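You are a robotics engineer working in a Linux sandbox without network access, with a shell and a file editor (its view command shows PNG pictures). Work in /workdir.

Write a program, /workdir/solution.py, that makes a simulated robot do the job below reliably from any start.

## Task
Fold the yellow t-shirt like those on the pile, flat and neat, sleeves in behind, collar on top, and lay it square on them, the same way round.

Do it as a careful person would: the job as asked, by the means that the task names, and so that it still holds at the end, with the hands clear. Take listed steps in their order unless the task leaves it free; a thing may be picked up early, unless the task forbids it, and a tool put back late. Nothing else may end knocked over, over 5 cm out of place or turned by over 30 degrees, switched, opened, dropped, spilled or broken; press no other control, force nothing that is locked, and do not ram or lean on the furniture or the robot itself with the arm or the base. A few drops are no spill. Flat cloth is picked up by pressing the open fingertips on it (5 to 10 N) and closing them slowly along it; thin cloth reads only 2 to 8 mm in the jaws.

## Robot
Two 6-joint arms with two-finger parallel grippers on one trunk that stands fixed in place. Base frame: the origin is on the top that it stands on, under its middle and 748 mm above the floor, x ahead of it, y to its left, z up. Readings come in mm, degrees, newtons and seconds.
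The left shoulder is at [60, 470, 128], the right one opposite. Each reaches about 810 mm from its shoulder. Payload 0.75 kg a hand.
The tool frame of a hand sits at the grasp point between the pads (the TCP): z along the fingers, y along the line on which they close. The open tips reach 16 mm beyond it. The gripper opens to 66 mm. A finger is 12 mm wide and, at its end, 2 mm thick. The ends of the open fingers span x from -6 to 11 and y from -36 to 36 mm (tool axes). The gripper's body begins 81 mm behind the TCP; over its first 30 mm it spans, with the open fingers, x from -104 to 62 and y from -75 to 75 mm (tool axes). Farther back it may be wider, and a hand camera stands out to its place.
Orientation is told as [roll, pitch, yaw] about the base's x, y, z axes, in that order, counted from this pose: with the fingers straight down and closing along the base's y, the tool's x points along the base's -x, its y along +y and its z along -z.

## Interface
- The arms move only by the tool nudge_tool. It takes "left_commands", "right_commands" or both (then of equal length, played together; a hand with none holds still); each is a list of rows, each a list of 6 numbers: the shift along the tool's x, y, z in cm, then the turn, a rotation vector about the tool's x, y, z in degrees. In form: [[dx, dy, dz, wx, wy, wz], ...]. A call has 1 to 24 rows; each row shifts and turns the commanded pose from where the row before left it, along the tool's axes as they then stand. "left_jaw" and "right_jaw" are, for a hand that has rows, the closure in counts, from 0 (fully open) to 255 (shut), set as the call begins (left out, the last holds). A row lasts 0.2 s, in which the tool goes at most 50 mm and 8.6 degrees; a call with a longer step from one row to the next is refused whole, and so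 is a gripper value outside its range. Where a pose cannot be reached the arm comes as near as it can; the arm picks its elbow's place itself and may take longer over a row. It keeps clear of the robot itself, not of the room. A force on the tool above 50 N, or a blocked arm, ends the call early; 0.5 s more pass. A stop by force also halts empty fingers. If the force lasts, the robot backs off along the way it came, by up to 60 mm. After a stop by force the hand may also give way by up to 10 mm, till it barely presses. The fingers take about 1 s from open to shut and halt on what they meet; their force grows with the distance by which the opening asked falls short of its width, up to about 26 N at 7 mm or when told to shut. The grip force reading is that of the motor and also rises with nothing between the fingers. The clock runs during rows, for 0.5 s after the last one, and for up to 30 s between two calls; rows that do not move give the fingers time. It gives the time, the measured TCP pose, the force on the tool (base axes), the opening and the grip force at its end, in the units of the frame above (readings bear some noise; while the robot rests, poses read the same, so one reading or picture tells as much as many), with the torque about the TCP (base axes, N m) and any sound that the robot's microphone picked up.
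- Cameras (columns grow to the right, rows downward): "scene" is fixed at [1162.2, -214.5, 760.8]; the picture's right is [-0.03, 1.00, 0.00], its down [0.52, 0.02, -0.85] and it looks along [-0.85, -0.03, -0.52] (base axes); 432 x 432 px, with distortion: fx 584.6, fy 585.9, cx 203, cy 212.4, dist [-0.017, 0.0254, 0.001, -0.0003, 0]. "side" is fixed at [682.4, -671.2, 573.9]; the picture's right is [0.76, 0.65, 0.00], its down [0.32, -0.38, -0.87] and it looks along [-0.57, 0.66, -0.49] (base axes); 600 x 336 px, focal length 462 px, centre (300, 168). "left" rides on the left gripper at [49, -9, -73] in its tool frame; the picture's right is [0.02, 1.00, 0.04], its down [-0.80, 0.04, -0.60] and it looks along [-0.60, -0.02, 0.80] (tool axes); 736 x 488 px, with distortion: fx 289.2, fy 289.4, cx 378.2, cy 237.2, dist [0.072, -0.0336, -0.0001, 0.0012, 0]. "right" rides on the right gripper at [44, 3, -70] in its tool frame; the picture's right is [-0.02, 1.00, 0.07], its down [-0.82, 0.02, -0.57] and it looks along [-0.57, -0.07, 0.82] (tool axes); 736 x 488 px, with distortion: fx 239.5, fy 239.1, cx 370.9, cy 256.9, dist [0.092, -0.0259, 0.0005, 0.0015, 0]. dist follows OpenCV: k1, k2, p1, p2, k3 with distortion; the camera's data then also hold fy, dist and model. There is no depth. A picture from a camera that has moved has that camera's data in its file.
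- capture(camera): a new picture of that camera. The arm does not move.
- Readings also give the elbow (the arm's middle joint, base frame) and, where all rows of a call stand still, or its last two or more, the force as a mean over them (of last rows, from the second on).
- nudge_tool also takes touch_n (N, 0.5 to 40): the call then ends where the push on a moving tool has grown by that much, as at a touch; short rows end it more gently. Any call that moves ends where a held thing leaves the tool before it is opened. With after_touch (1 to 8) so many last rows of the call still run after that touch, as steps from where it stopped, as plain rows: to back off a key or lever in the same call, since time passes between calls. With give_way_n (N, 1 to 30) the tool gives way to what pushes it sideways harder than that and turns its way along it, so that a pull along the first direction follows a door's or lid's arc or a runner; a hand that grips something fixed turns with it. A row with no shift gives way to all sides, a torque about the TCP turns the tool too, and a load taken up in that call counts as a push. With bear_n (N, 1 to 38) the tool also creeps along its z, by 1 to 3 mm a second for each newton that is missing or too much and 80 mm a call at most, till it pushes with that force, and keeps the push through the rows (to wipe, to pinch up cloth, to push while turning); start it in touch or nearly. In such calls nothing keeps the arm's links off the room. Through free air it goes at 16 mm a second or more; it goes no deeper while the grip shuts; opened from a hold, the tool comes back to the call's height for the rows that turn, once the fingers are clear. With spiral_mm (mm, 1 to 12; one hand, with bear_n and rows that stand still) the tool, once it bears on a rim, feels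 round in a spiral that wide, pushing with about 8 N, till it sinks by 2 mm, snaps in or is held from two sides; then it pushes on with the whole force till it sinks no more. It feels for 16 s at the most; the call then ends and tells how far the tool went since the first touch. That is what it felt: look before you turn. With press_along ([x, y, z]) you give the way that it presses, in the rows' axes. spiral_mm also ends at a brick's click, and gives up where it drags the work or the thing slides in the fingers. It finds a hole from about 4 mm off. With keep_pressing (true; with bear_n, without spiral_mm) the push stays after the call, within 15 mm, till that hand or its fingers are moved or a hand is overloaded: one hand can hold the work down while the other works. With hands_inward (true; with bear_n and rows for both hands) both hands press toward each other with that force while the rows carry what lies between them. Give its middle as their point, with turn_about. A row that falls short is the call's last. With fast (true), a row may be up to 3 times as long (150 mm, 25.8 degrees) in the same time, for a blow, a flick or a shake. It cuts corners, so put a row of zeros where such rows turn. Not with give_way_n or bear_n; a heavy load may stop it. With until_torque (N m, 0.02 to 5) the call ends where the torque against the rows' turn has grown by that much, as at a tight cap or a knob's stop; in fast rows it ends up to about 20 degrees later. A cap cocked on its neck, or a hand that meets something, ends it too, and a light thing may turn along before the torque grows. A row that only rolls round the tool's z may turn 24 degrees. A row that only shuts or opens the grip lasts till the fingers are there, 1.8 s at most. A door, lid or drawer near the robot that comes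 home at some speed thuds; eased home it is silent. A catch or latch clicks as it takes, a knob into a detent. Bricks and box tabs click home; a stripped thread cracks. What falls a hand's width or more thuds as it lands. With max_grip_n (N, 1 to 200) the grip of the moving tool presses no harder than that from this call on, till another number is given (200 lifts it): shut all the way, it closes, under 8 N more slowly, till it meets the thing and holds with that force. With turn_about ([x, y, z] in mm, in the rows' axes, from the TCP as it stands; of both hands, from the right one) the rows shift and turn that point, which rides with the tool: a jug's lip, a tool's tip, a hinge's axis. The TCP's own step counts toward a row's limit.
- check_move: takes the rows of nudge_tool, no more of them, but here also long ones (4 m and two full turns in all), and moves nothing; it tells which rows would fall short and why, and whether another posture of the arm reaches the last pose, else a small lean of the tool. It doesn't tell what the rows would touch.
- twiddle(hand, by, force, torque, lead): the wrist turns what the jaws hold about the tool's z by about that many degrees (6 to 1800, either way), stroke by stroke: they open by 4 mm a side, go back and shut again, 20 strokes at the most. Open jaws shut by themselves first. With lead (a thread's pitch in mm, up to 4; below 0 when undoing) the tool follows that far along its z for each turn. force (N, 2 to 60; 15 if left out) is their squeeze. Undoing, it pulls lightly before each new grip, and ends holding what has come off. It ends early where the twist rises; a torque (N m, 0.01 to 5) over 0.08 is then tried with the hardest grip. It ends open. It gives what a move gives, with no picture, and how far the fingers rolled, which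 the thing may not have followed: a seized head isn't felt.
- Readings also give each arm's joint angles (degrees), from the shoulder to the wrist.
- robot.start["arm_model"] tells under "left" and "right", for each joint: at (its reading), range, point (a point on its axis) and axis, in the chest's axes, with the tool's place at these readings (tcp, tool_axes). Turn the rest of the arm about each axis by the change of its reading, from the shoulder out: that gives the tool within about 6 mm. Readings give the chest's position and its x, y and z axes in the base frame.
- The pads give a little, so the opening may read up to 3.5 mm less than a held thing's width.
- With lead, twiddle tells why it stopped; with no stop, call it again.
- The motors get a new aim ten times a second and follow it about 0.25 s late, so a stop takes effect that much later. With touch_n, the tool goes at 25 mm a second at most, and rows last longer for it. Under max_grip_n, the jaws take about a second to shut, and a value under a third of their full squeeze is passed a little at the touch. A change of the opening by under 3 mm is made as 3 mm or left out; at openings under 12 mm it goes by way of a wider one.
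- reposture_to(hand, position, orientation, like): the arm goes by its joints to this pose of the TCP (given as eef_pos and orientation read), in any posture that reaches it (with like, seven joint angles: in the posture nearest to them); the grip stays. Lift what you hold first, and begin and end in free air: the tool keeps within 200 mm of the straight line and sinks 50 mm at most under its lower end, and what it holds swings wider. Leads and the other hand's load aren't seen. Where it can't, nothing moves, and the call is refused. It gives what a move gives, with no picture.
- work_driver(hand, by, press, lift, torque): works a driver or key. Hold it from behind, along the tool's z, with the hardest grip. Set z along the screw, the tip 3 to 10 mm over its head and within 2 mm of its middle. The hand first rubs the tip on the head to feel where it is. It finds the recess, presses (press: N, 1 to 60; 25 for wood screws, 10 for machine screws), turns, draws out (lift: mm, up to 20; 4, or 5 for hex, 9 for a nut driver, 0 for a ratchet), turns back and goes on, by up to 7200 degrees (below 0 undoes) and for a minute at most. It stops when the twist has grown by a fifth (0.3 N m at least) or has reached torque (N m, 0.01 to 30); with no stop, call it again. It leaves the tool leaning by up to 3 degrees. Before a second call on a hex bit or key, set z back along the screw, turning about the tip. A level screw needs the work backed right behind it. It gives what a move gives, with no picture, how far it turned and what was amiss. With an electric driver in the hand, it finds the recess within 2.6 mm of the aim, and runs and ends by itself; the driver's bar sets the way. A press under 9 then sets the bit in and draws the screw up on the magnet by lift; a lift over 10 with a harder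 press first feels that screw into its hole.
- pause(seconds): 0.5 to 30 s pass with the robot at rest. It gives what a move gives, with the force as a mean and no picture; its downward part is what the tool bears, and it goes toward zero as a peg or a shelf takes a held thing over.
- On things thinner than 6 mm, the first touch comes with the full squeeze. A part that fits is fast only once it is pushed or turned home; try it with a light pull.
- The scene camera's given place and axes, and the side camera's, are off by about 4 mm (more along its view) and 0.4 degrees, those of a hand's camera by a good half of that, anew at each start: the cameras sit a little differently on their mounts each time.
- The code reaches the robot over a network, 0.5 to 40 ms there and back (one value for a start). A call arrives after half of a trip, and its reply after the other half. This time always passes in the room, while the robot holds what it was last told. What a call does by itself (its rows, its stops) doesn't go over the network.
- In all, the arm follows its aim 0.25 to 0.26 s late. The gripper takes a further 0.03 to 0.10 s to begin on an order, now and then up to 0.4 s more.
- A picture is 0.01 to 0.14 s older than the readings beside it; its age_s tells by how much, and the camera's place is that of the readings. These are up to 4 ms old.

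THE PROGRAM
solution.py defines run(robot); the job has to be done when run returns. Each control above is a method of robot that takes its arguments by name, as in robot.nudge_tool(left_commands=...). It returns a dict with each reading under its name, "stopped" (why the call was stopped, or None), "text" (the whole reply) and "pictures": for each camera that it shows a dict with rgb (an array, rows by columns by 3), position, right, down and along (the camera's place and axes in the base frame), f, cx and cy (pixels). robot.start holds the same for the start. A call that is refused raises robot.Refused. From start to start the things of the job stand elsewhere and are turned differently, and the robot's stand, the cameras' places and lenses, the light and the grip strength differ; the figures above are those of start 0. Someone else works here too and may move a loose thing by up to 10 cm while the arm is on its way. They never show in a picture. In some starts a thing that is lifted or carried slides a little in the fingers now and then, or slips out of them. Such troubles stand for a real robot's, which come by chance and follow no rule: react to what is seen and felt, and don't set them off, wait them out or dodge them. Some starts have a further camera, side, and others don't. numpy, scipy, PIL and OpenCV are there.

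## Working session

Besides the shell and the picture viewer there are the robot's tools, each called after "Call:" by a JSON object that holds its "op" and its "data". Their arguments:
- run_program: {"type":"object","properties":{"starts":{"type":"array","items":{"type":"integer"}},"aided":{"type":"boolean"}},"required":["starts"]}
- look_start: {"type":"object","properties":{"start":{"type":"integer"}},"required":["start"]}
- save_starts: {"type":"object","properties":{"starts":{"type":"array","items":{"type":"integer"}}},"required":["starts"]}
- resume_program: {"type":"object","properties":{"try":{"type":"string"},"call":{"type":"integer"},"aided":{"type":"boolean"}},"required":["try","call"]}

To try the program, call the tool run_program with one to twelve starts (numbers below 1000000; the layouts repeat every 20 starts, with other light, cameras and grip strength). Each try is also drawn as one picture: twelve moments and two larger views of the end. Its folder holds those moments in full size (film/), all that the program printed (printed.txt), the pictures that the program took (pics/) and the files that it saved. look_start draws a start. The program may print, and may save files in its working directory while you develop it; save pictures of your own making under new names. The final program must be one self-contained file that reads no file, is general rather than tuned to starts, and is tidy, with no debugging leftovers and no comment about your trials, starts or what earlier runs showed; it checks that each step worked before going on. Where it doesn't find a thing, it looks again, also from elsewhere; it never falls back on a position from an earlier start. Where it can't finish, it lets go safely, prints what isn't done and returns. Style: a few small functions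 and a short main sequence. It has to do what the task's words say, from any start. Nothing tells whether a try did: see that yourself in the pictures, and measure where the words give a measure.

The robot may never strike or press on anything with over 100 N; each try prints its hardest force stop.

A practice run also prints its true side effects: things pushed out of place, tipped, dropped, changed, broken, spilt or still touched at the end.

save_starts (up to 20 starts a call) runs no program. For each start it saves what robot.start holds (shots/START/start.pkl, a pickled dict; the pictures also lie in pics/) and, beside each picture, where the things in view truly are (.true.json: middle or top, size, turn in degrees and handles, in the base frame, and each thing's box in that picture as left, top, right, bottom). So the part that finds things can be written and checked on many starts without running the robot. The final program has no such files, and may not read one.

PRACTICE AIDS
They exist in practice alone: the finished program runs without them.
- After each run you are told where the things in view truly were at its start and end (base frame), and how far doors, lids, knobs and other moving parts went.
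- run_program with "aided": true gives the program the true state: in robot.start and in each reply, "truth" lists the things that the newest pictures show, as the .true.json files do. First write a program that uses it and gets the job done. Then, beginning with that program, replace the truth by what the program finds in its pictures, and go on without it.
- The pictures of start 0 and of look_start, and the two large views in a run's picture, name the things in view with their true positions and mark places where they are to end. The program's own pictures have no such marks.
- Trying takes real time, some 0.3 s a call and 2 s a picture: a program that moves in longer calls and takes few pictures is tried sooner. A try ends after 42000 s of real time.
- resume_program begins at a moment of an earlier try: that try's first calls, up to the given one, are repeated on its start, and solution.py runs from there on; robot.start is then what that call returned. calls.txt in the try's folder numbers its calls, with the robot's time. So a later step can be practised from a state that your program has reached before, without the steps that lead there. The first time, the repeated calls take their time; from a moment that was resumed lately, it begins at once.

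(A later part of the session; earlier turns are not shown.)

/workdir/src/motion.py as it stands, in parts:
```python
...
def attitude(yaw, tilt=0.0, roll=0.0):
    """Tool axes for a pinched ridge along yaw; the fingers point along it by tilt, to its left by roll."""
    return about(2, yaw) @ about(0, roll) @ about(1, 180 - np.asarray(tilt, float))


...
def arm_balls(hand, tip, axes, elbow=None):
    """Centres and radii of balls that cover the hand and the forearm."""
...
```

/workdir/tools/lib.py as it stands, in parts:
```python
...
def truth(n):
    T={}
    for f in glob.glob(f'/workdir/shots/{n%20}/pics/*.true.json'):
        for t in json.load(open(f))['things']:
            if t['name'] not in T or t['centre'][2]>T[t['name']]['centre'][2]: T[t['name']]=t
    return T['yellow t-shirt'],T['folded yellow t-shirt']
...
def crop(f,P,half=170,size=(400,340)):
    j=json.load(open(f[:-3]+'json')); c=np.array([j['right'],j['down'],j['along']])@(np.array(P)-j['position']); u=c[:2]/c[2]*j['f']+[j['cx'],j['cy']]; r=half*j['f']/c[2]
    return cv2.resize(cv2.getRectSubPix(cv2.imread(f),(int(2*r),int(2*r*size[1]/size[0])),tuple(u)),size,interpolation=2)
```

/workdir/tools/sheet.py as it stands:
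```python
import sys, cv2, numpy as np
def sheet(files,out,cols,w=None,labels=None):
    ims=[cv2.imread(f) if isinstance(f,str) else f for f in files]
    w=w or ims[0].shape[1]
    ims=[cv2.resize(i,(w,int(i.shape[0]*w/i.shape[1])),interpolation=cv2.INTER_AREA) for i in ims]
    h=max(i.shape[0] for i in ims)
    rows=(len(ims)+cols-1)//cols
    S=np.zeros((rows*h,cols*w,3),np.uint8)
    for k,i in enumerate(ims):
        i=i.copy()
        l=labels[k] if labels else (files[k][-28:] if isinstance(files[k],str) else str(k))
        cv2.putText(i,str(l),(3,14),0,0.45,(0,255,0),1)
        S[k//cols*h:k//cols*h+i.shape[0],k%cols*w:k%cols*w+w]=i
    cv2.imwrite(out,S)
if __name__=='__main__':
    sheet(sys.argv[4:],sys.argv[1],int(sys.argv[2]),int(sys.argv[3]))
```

```bash
cd /workdir && python3 tools/rep.py 012 end; cat > /tmp/v.py <<'E'
exec(open('/workdir/tools/lib.py').read())
ims=[];L=[]
for d in sorted(glob.glob('runs/012_*')):
    f=sorted(glob.glob(d+'/plan*_shirt.png'))
    f=f[-1] if not d.endswith('99') else f[3]
    ims.append(cv2.imread(f)[:,140:400]); L.append(d[-2:])
sheet(ims,'view/a.png',12,135,L)
E
python3 /tmp/v.py; for s in 83 88 89 90 91 92 93 94 95; do echo $s $(grep -E "^strip|^landing" runs/012_start$s/log.txt) $(grep -B1 "^   T" runs/012_start$s/log.txt | tail -2 | head -1 | cut -c14-150); done; grep -h "^close" runs/012_start85/log.txt | cut -c1-17 | xargs; grep -B7 -A2 -m1 SETB runs/012_start98/log.txt | sed 's/hand out of reach, approached as far as the arm can//' | cut -c1-220; grep -B7 -m1 SETB runs/012_start99/log.txt | sed 's/hand out of reach, approached as far as the arm can//'| cut -c1-220
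```

```text
83 strip 5.5 8.5 -1.50 landing 37.5 -22.5 (43,0) 135.0 l [450 255 81] e [-4 -2 0] 1 Fz 1.8 w 4.4 | r [461 162 81] e [-6 0 -4] 1 Fz 2.2 w 6.8 |
88 strip 0.50 -0.50 -5.5 landing 37.5 15.0 (32,0) 97.5 l [193 249 81] e [0 0 1] 1 Fz 1.6 w 6.5 | r [229 181 81] e [-5 -2 0] 1 Fz 2.6 w 6.6 |
89 strip -1.50 -5.5 -5.5 landing 37.5 30.0 (26,0) 82.5 l [413 180 76] e [-2 1 -1] 1 Fz 0.5 w 6.0 | r [406 110 76] e [ 0 1 -3] 1 Fz 0.5 w 6.7 |
90 strip -2.5 -2.5 -4.5 landing 37.5 45.0 (20,0) 67.5 l [341 179 83] e [-1 3 5] 1 Fz -0.8 w 7.0 | r [302 117 83] e [ 3 -1 1] 1 Fz -0.3 w 5.9 |
91 strip -1.50 -2.5 -7.5 landing 37.5 30.0 (26,0) 82.5 l [363 265 87] e [-4 1 3] 1 Fz 0.1 w 6.7 | r [353 190 87] e [ 1 1 -5] 1 Fz 0.4 w 6.2 |
92 strip 0.50 0.50 -3.5 landing 37.5 -37.5 (47,0) 150.0 l [411 281 79] e [-4 -1 0] 1 Fz 0.7 w 6.7 | r [427 203 79] e [-3 2 -1] 1 Fz 2.7 w 6.5 |
93 strip 0.50 -0.50 -10.5 landing 37.5 45.0 (20,0) 67.5 l [159 261 83] e [-3 -1 -2] 1 Fz 0.0 w 4.0 | r [184 187 83] e [-5 -2 -5] 1 Fz 0.3 w 6.5 |
94 strip 1.50 3.5 -4.5 landing 37.5 7.5 (35,0) 105.0 l [410 233 84] e [-8 -3 1] 1 Fz 1.3 w 7.1 | r [410 149 84] e [-2 0 -6] 1 Fz 1.4 w 7.1 |
95 strip -0.50 -5.5 -8.5 landing 37.5 -15.0 (42,0) 127.5 l [160 255 81] e [ 3 -1 4] 2 Fz 1.7 w 4.8 | r [198 212 81] e [-6 -3 -7] 1 Fz 1.1 w 4.4 |
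close look 0.09 { close look 0.05 { close look 0.22 { close look 0.21 { close look 0.22 { close look 0.21 { close look 0.21 { close look 0.20 {
[208] t142.0 l [ 201 -130  110] e [1 2 2] 1 Fz -0.4 w 65.5 | r [440   7 125] e [ 20 -15  -3] 2 Fz -0.7 w 65.6 |  right : row 1 (row 1: the arm would meet the other arm; short by 18.0 mm and 2.0 degrees)
[209] t142.8 l [ 195 -133  108] e [1 2 2] 1 Fz -1.9 w 65.5 | r [439   7 124] e [ 19 -14  -3] 2 Fz 0.6 w 65.6 |  right : row 1 (row 1: the arm would meet the other arm; short by 23.0 mm and 2.0 degrees)
[209] t143.6 l [ 192 -135  106] e [2 2 3] 1 Fz -0.8 w 65.5 | r [438   8 124] e [ 17 -12  -3] 2 Fz 0.6 w 65.6 |  right : row 1 (row 1: the arm would meet the other arm; short by 20.0 mm and 2.0 degrees)
[210] t144.3 l [ 190 -136  105] e [2 1 1] 1 Fz -1.1 w 65.5 | r [437   9 124] e [ 18 -13  -3] 2 Fz 2.3 w 65.6 |  right : row 1 (row 1: the arm would meet the other arm; short by 22.0 mm and 2.0 degrees)
[210] t145.2 l [ 190 -136  105] e [2 1 0] 1 Fz 1.1 w 65.5 | r [437   9 124] e [ 18 -13  -3] 2 Fz 1.2 w 65.6 |  right : row 1 (row 1: the arm would meet the other arm; short by 21.0 mm and 2.0 degrees)
[211] t145.9 l [ 189 -137  105] e [3 1 0] 1 Fz 2.2 w 65.5 | r [437   9 124] e [ 16 -11  -3] 2 Fz 0.4 w 65.6 |  right : row 1 (row 1: the arm would meet the other arm; short by 23.0 mm and 2.0 degrees)
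[211] t146.6 l [ 189 -137  105] e [3 2 1] 1 Fz 2.2 w 65.5 | r [419  22 127] e [ 34 -24  -6] 4 Fz 0.3 w 65.6 |  right : row 1 (row 1: the arm would meet the other arm; short by 42.0 mm and 4.0 degrees)
SETBACK an arm did not get where it was sent
[213] t148.3 l [ 192 -135  108] e [-1  0 -6] 0 Fz -1.5 w 25.5 | r [453  -3 124] e [-1 -1 -5] 0 Fz 1.0 w 25.7 | 
[213] t149.0 l [ 198 -129  126] e [ -7  -5 -22] 1 Fz -0.7 w 25.5 | r [449  -5 143] e [  0  -2 -15] 1 Fz -2.1 w 25.7 |  left : row 1 (row 1: the arm would meet the other arm; short by 15.0 mm and 0.0 degrees)
[1286] t213.5 l [458 302  96] e [-6  0  8] 5 Fz 0.2 w 6.6 | r [450 221  90] e [-4  4  4] 1 Fz 1.2 w 6.6 |  left : row 1 (row 1: joint 6 at its end (1 is at the shoulder); short by 10.0 mm and 5.0 degrees)
[1296] t214.2 l [458 302  96] e [-6  0  8] 5 Fz 1.1 w 6.6 | r [451 221  89] e [-4  3  1] 0 Fz 1.0 w 6.6 |  left : row 1 (row 1: joint 6 at its end (1 is at the shoulder); short by 11.0 mm and 5.0 degrees)
[1307] t215.0 l [458 302  96] e [-6  0  8] 5 Fz 0.4 w 6.6 | r [451 221  89] e [-5  4  1] 1 Fz 0.8 w 6.6 |  left : row 1 (row 1: joint 6 at its end (1 is at the shoulder); short by 10.0 mm and 5.0 degrees)
[1316] t215.8 l [458 302  96] e [-6  0  8] 5 Fz 0.2 w 6.6 | r [452 221  88] e [-5  4  2] 1 Fz 0.9 w 6.6 |  left : row 1 (row 1: joint 6 at its end (1 is at the shoulder); short by 10.0 mm and 5.0 degrees)
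[1325] t216.5 l [458 302  96] e [-6  0  8] 5 Fz 0.6 w 6.6 | r [452 221  88] e [-5  4  2] 1 Fz 1.7 w 6.6 |  left : row 1 (row 1: joint 6 at its end (1 is at the shoulder); short by 11.0 mm and 5.0 degrees)
[1335] t217.2 l [458 302  96] e [-5 -1  8] 5 Fz 1.0 w 6.6 | r [452 221  88] e [-5  4  2] 1 Fz 1.2 w 6.6 |  left : row 1 (row 1: joint 6 at its end (1 is at the shoulder); short by 10.0 mm and 5.0 degrees)
[1344] t217.9 l [459 301  96] e [-5  0  9] 5 Fz 0.0 w 6.6 | r [452 221  88] e [-5  4  2] 1 Fz 0.3 w 6.6 |  left : row 1 (row 1: joint 6 at its end (1 is at the shoulder); short by 10.0 mm and 5.0 degrees)
SETBACK an arm could not follow its path
```

View /workdir/view/b.png

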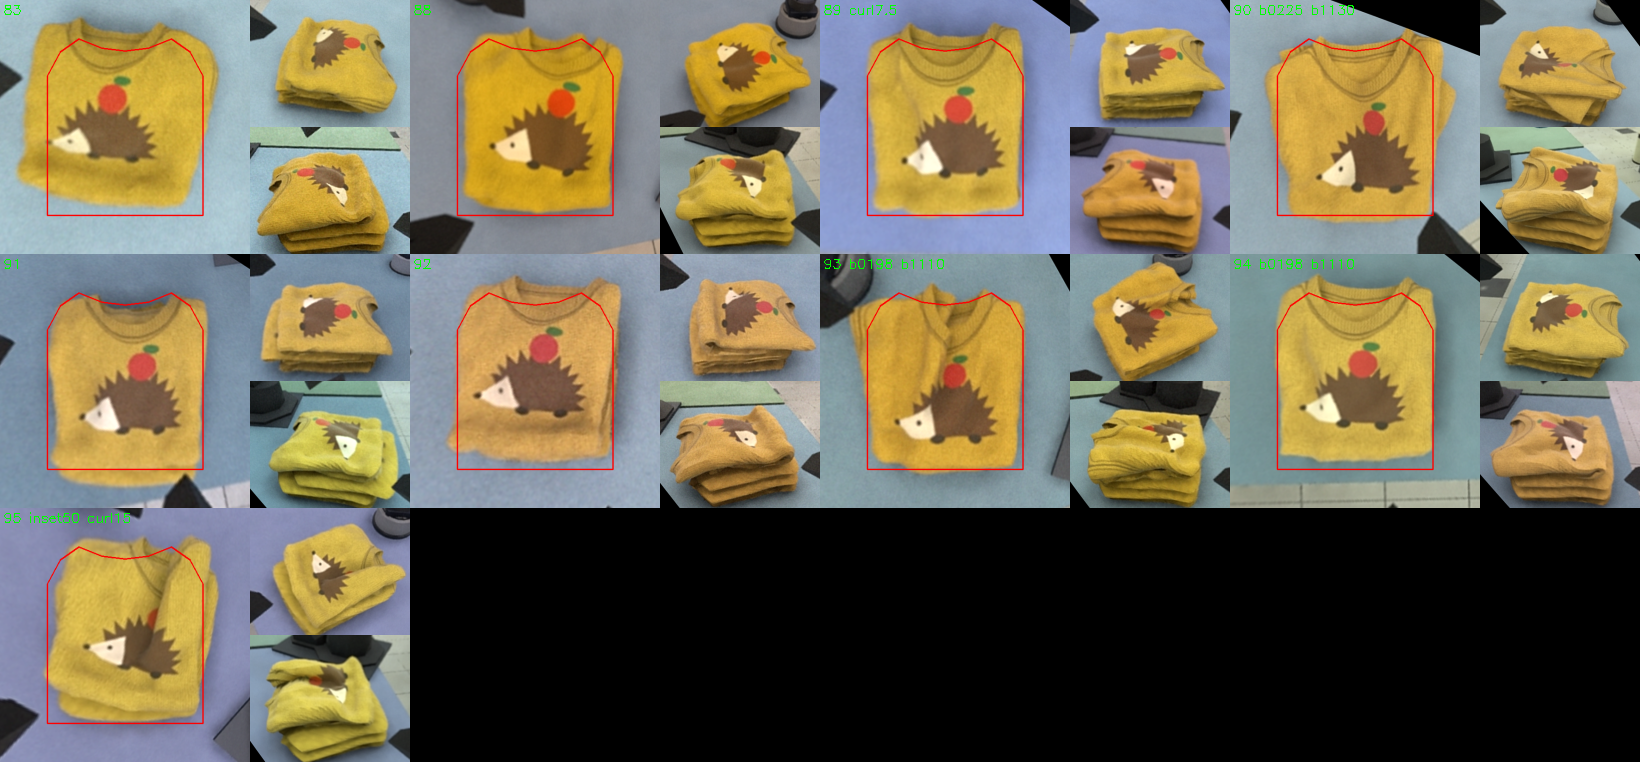

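View /workdir/view/a.png

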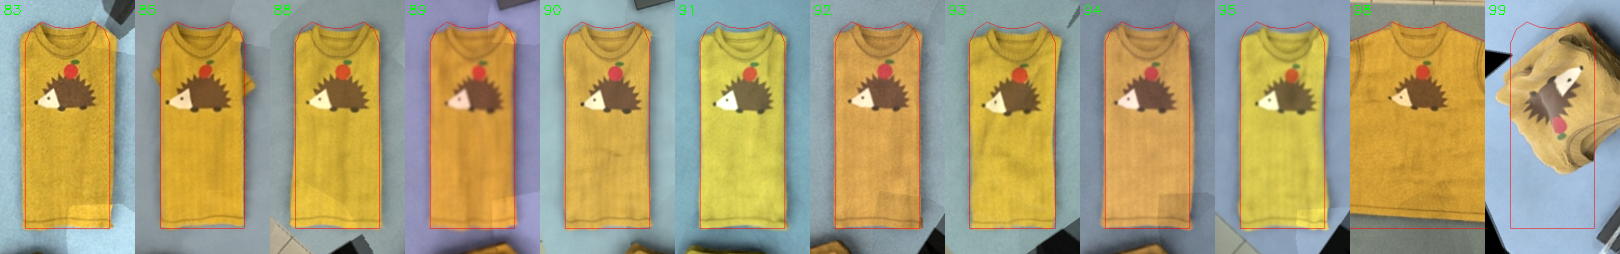

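```bash
cd /workdir && grep -E "^pile|^strip|^close" runs/012_start83/log.txt runs/012_start98/log.txt | cut -c26-140; grep -m1 "^strip" runs/012_start85/log.txt; awk '/^landing/{f=1} f' runs/012_start83/log.txt | grep -v "^   T" | sed -n '4,17p' | cut -c1-150; grep -A5 "^place" runs/012_start98/log.txt | cut -c1-200; cat > /tmp/v.py <<'E'
exec(open('/workdir/tools/lib.py').read())
ims=[]
for n in (83,91):
    d=f'runs/012_start{n}'; P=truth(n)[1]['centre']
    ims+=[crop(f,P) for c in ('scene','side') for f in sorted(glob.glob(d+f'/pics/*_{c}.png'))[-2:]]
sheet(ims,'view/a.png',4,400)
E
python3 /tmp/v.py
```

```text
pile [(705,237) -173.4] (404,203) 0.73 51.3 81.6 208.5
close look 0.05 {left:[(231,-100) -2.7 15] right:[(543,-115) 177.3 -15]}
close look 0.06 {left:[(215,47) -98.1 0] right:[(170,-272) 81.9 0]}
pile [(704,237) -173.3] (403,202) 0.77 50.3 81.8 207.0
strip 5.5 8.5 -1.50
close look 0.11 {left:[(222,-116) -8.3 37.5] right:[(315,-129) -188.3 37.5]}
pile [(388,420) -138.0] (163,217) 0.70 50.1 81.1 209.5
close look 0.03 {right:[(338,-158) 105 30.0] left:[(323,-64) 255 37.5]}
strip -2.5 -2.5 -2.5
[721] t197.0 l [245 -81 164] e [ 1  1 -8] 2 Fz -2.0 w 65.9 | r [ 350 -186  183] e [ 0 -4 -1] 1 Fz -1.3 w 65.9 | 
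[723] t198.9 l [ 222 -116   47] e [ 3  2 -3] 1 Fz 1.5 w 65.9 | r [ 315 -129   47] e [ 2 -2  3] 1 Fz 1.2 w 65.9 | 
close look 0.11 {left:[(222,-116) -8.3 37.5] right:[(315,-129) -188.3 37.5]}
[736] t200.8 l [ 222 -116  -11] e [ 6 -1 11] 2 Fz 12.1 w 59.9 | r [ 315 -129   -7] e [ 3 -2 10] 0 Fz 13.0 w 60.0 | 
[809] t204.8 l [ 222 -116  -11] e [ 8 -4 11] 2 Fz 12.0 w 5.1 | r [ 315 -129   -7] e [ 3  0 10] 1 Fz 14.2 w 7.2 | 
[944] t210.1 l [250  94 265] e [ 2 -3 -7] 2 Fz 1.0 w 4.6 | r [308  21 265] e [  2   1 -14] 2 Fz 0.7 w 6.8 | 
[999] t213.0 l [312 239 200] e [-5  0 -2] 1 Fz -1.2 w 4.4 | r [323 146 200] e [-6 -1 -8] 2 Fz -1.3 w 6.8 | 
[1063] t215.7 l [450 255  81] e [-4 -2  0] 1 Fz 1.8 w 4.4 | r [461 162  81] e [-6  0 -4] 1 Fz 2.2 w 6.8 | 
[1159] t218.3 l [450 255  84] e [-2  0 -3] 0 Fz -0.5 w 38.4 | r [461 162  84] e [-1 -2 -4] 1 Fz 1.8 w 37.4 | 
[1181] t219.8 l [437 297 147] e [-2 -1 -8] 1 Fz -2.7 w 38.4 | r [453 117 145] e [ -1  -3 -30] 3 Fz -2.8 w 37.8 | 
[1184] t224.4 l [334 224 346] e [-2 -1  0] 1 Fz -3.9 w 65.9 | r [ 330 -520  280] e [ 3 -1  1] 0 Fz 2.9 w 65.7 | 
[1190] t229.1 l [409 383 236] e [ 2  1 -2] 0 Fz 1.8 w 65.9 | r [ 330 -520  280] e [ 3 -1  1] 0 Fz 2.2 w 65.7 | 
[1194] t233.8 l [330 430 280] e [1 0 0] 0 Fz 2.5 w 65.9 | r [418   5 214] e [ 0 -3 -5] 1 Fz -0.9 w 65.7 | 
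[1199] t238.4 l [330 430 280] e [1 0 0] 0 Fz 2.2 w 65.9 | r [ 330 -520  280] e [ 2 -1 -1] 0 Fz 1.0 w 65.7 | 
place (321,-114) -90.0 41.8
left leans [[0 -30 0] [0 -30 -22] [0 -30 -37] [0 -30 -37] [0 -22 -37] [0 0 -37] [0 0 -15] [0 -15 -7] [0 -22 -7] [0 -22 -7] [0 -7 -7]] strain 0.00
right leans [[-7 -7 -15] [0 -15 -7] [0 -22 -22] [0 -15 -15] [0 -15 -7] [0 -15 -7] [0 -7 0] [0 -15 7] [0 -15 15] [0 -15 37] [0 -15 37]] strain 2.0
travel [134 12 62 67]
[206] t139.4 l [331  -8 179] e [-1  4  3] 0 Fz -2.4 w 65.5 | r [ 602 -192  127] e [-4  4 -3] 1 Fz -0.1 w 65.6 | 
[207] t141.2 l [ 213 -122  116] e [-2  4  3] 1 Fz -0.8 w 65.5 | r [451  -3 127] e [10 -5 -3] 1 Fz 0.1 w 65.6 |  right hand out of reach, approached as far as the arm can: row 6 (row 6: the arm would m
```

View /workdir/view/a.png

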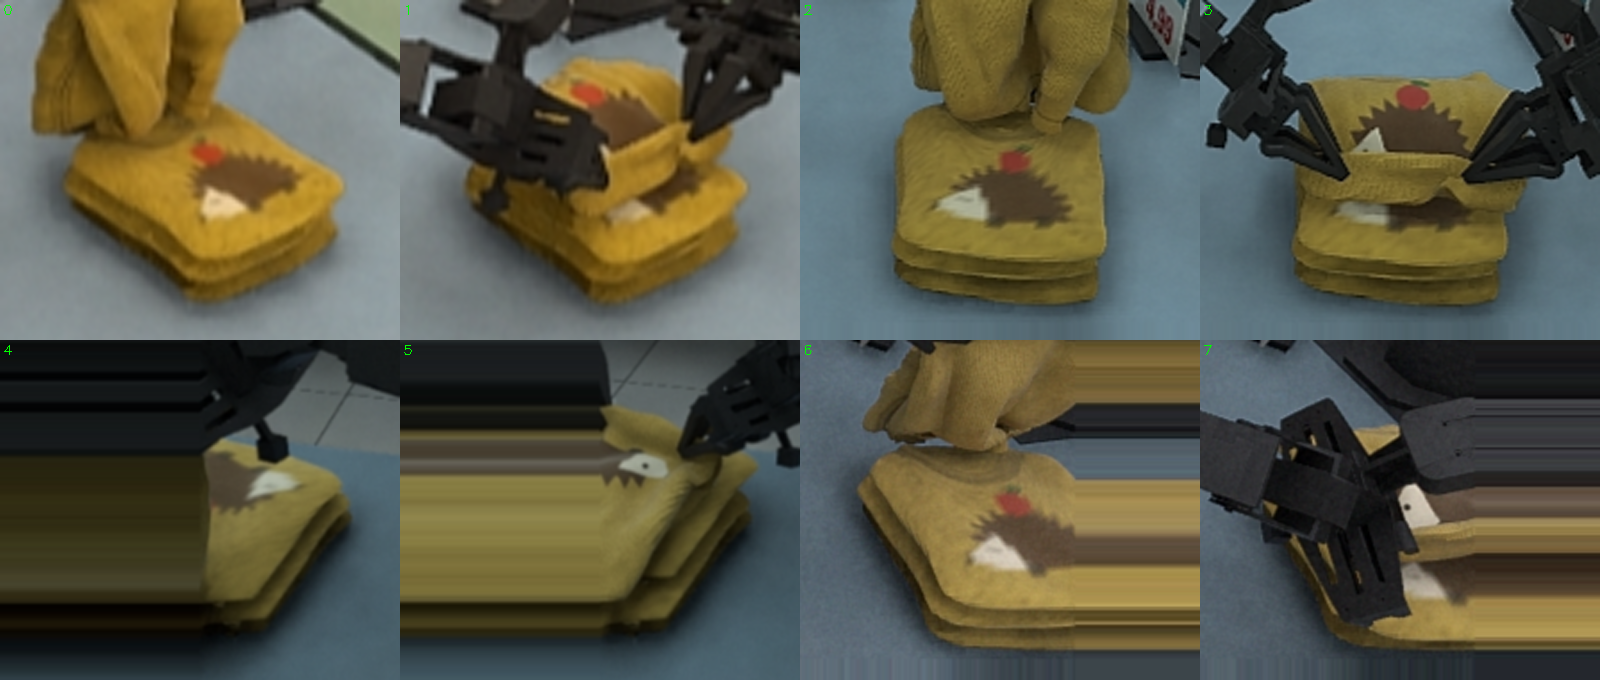

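```bash
cd /workdir && cat > /tmp/v.py <<'E'
exec(open('/workdir/tools/lib.py').read())
def gap(l,r):
    a,ra=arm_balls('left',*l); b,rb=arm_balls('right',*r); g=np.linalg.norm(a[:,None]-b,axis=-1)-ra[:,None]-rb
    return [(int(g.flat[k]),*map(int,np.unravel_index(k,g.shape))) for k in np.argsort(g.ravel())[:3]]
for d in sorted(glob.glob('runs/01[012]_*')):
    n=int(d.split('start')[1])
    if n%20 not in (1,8,13,15,18) or not os.path.exists(d+'/log.txt'): continue
    for m in re.findall(r'^close.*left:\[\((\S+),(\S+)\) (\S+) (\S+)\] right:\[\((\S+),(\S+)\) (\S+) (\S+)\]',open(d+'/log.txt').read(),re.M):
        v=list(map(float,m))
        if v[4]-v[0]>200: print(n,v,[gap((np.r_[v[:2],z],attitude(*v[2:4])),(np.r_[v[4:6],z],attitude(*v[6:])))[0] for z in (0,50,110)])
print(gap((np.r_[149,-166,50],attitude(53,-22,-37)),(np.r_[388,18,60],attitude(38,15,-37))))
for y in (205,220,235): print(gap((np.r_[190,-136,105],attitude(55,-30)),(np.r_[456,-5,124],attitude(y,-15))))
E
python3 /tmp/v.py; grep "^shirt" runs/012_start98/log.txt; python3 tools/sheet.py view/a.png 3 500 runs/012_start98/film/11* runs/012_start98/plan02* $(ls runs/012_start98/plan* | tail -1)
```

```text
41 [161.0, -185.0, 55.4, -30.0, 405.0, 23.0, 220.4, -15.0] [(15, 6, 8), (6, 6, 8), (-1, 6, 8)]
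48 [148.0, -157.0, 40.1, -30.0, 520.0, -104.0, 40.1, 15.0] [(131, 6, 8), (126, 6, 8), (111, 4, 10)]
48 [186.0, -110.0, -23.7, 15.0, 475.0, -237.0, -23.7, 0.0] [(166, 2, 1), (166, 2, 1), (166, 2, 8)]
53 [144.0, -171.0, 53.7, -30.0, 394.0, 29.0, 218.7, -15.0] [(18, 2, 2), (12, 6, 8), (4, 6, 8)]
55 [154.0, -185.0, 53.0, -30.0, 405.0, 11.0, 38.0, 15.0] [(22, 6, 8), (13, 6, 8), (4, 6, 8)]
61 [161.0, -185.0, 55.2, -30.0, 407.0, 23.0, 220.2, -15.0] [(16, 6, 8), (7, 6, 8), (0, 6, 8)]
88 [171.0, -168.0, 56.5, -30.0, 401.0, 34.0, 221.5, -15.0] [(6, 2, 2), (0, 6, 8), (-8, 6, 8)]
93 [146.0, -174.0, 53.8, -30.0, 398.0, 29.0, 38.8, 15.0] [(22, 6, 8), (14, 6, 8), (7, 6, 8)]
95 [150.0, -183.0, 52.6, -30.0, 403.0, 12.0, 217.6, -15.0] [(18, 2, 2), (13, 6, 8), (4, 6, 8)]
[(-7, 4, 10), (15, 4, 9), (15, 4, 11)]
[(28, 2, 2), (33, 6, 8), (39, 6, 7)]
[(42, 4, 2), (46, 6, 8), (48, 2, 2)]
[(57, 4, 2), (57, 6, 8), (62, 6, 7)]
shirt [(190,-252) 40.4] 0 0.90 [70.]
shirt [(191,-248) 39.9] 0 1.00 [76.]
shirt [(183,-252) 41.8] 0 0.97 [77.]
shirt [(183,-251) 41.8] 0 1.00 [78.]
```

View /workdir/view/a.png

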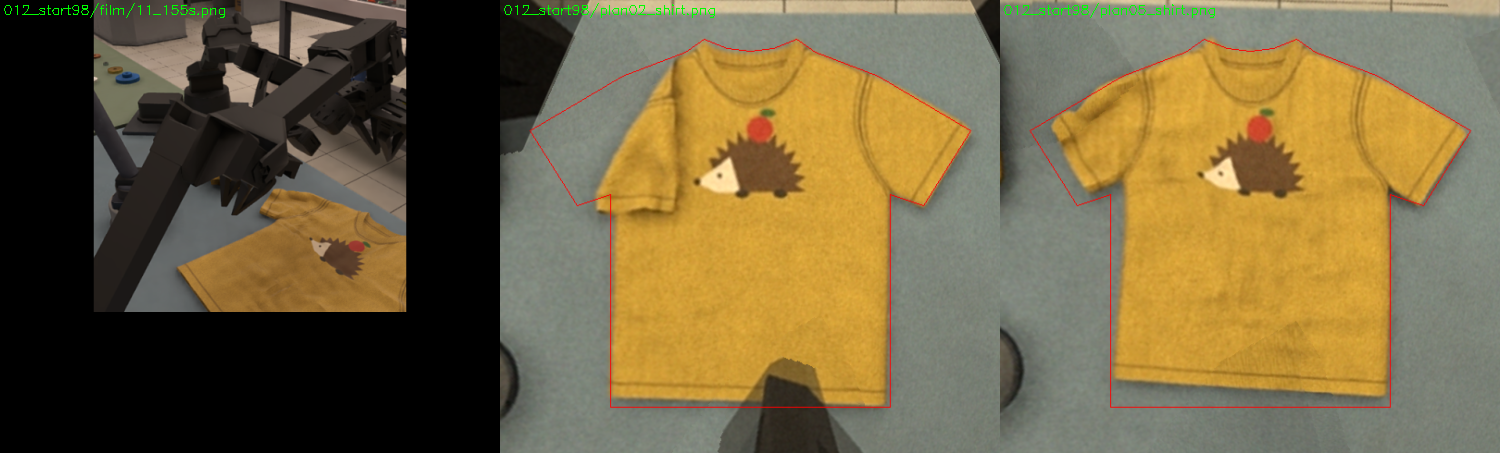

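```bash
cd /workdir && cat > tools/widths.py <<'E'
exec(open('/workdir/tools/lib.py').read())
for d in sorted(sum([glob.glob(f'runs/{r}_*') for r in sys.argv[1:]],[])):
    if not os.path.exists(d+'/log.txt'): continue
    L=open(d+'/log.txt').read().split('\n'); out=[]; g=None; k=0; f=None
    for l in L:
        if l[:4] in('shir','pile'):
            k+=1
            if l.startswith('shirt'): last=f'{d}/plan{k:02d}_shirt.png'
        if l.startswith('strip') and not f: f=last
        if l.startswith('close'): g={h:complex(float(x),float(y)) for h,x,y in re.findall(r'(left|right):\[\((\S+),(\S+)\)',l)}
        m=re.findall(r'e \[\s*(\S+)\s+(\S+)\s+(\S+)\] \d+ Fz (\S+) w (\S+)',l)
        if g and len(m)==2 and float(m[0][4])<12:
            u=(g['right']-g['left']); u/=abs(u)
            if abs(g['right']-g['left'])>200: out+=[(complex(float(e[0]),float(e[1]))/u).imag for e in m]
            g=None
    if not f: continue
    im=cv2.imread(f).astype(float)+6; y=np.log(im[...,1]/im[...,0]); lev=np.median(y[300:400,230:310]); m=ndimage.binary_fill_holes(y>0.5*lev); lab,_=ndimage.label(m); m=lab==lab[300,270]
    red=np.log(im[...,2]/im[...,1]); ap=(red>0.75*red[110:170,230:330].max()+0.25*np.median(red[300:400,230:310]))&m; ap[:100]=0; ap[165:]=0; c=np.argwhere(ap)[:,1].mean()
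    W=[]
    for a in (25,200,335):
        r=np.flatnonzero(m[440-a]); W.append(r[-1]-r[0]+1)
    print(d[5:],'e_lat',np.round(out[-4:]),'width hem/mid/shoulder',W,'apple->left/right',round(c-r[0]),round(r[-1]-c))
E
python3 tools/widths.py 010 011 012 | sed 's/np.int64//g'
```

```text
010_start40 e_lat [-4.  2.  2.  5.] width hem/mid/shoulder [(168), (170), (179)] apple->left/right 106 72
010_start41 e_lat [-3. -1.  4.  3.] width hem/mid/shoulder [(174), (180), (181)] apple->left/right 101 79
010_start43 e_lat [-3.  2.  3.  4.] width hem/mid/shoulder [(162), (165), (171)] apple->left/right 94 76
010_start45 e_lat [-3.  2.  2.  3.] width hem/mid/shoulder [(162), (166), (168)] apple->left/right 96 71
010_start48 e_lat [-2.  3. -3.  3.] width hem/mid/shoulder [(162), (162), (145)] apple->left/right 103 41
010_start50 e_lat [-3.  4. -4.  3.] width hem/mid/shoulder [(133), (159), (152)] apple->left/right 96 55
010_start51 e_lat [-0. -0.  2.  2.] width hem/mid/shoulder [(160), (160), (167)] apple->left/right 97 69
010_start53 e_lat [-5.  0.  2.  1.] width hem/mid/shoulder [(180), (180), (176)] apple->left/right 95 80
010_start57 e_lat [-0.  1.  2.  1.] width hem/mid/shoulder [(160), (160), (170)] apple->left/right 95 74
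011_start61 e_lat [-2.  1.  1.  2.] width hem/mid/shoulder [(164), (164), (167)] apple->left/right 98 68
011_start62 e_lat [-3.  1.  4.  4.] width hem/mid/shoulder [(160), (165), (175)] apple->left/right 121 53
011_start64 e_lat [-5.  2.  3.  2.] width hem/mid/shoulder [(159), (158), (160)] apple->left/right 93 66
011_start66 e_lat [-2.  1.  3.  3.] width hem/mid/shoulder [(166), (166), (162)] apple->left/right 97 64
011_start69 e_lat [-3. -1.  4.  3.] width hem/mid/shoulder [(158), (148), (157)] apple->left/right 91 65
011_start70 e_lat [-6.  4. -0.  0.] width hem/mid/shoulder [(158), (162), (169)] apple->left/right 100 68
011_start74 e_lat [-3. -0. -1.  3.] width hem/mid/shoulder [(162), (156), (155)] apple->left/right 88 66
011_start76 e_lat [-0.  1.  2.  3.] width hem/mid/shoulder [(162), (162), (160)] apple->left/right 92 67
011_start77 e_lat [-0.  2.  2.  3.] width hem/mid/shoulder [(151), (148), (155)] apple->left/right 93 61
012_start83 e_lat [-1.  2.  4.  4.] width hem/mid/shoulder [(164), (177), (181)] apple->left/right 95 85
012_start85 e_lat [-4. -2.  1.  4.] width hem/mid/shoulder [(154), (156), (153)] apple->left/right 84 68
012_start88 e_lat [-4.  1.  0.  3.] width hem/mid/shoulder [(160), (160), (162)] apple->left/right 92 69
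012_start89 e_lat [0. 3. 2. 4.] width hem/mid/shoulder [(160), (155), (157)] apple->left/right 91 65
012_start90 e_lat [-1.  1.  3.  3.] width hem/mid/shoulder [(161), (156), (165)] apple->left/right 99 65
012_start91 e_lat [-2.  1.  1.  5.] width hem/mid/shoulder [(162), (159), (162)] apple->left/right 95 66
012_start92 e_lat [-1.  2.  2.  5.] width hem/mid/shoulder [(162), (162), (162)] apple->left/right 95 66
012_start93 e_lat [-6.  2.  2.  3.] width hem/mid/shoulder [(158), (158), (172)] apple->left/right 96 75
012_start94 e_lat [-4.  1.  2.  5.] width hem/mid/shoulder [(162), (162), (161)] apple->left/right 88 72
012_start95 e_lat [-5.  1.  3.  5.] width hem/mid/shoulder [(162), (155), (165)] apple->left/right 98 66
012_start99 e_lat [-2.  4.  2.  3.] width hem/mid/shoulder [(162), (162), (166)] apple->left/right 94 71
```

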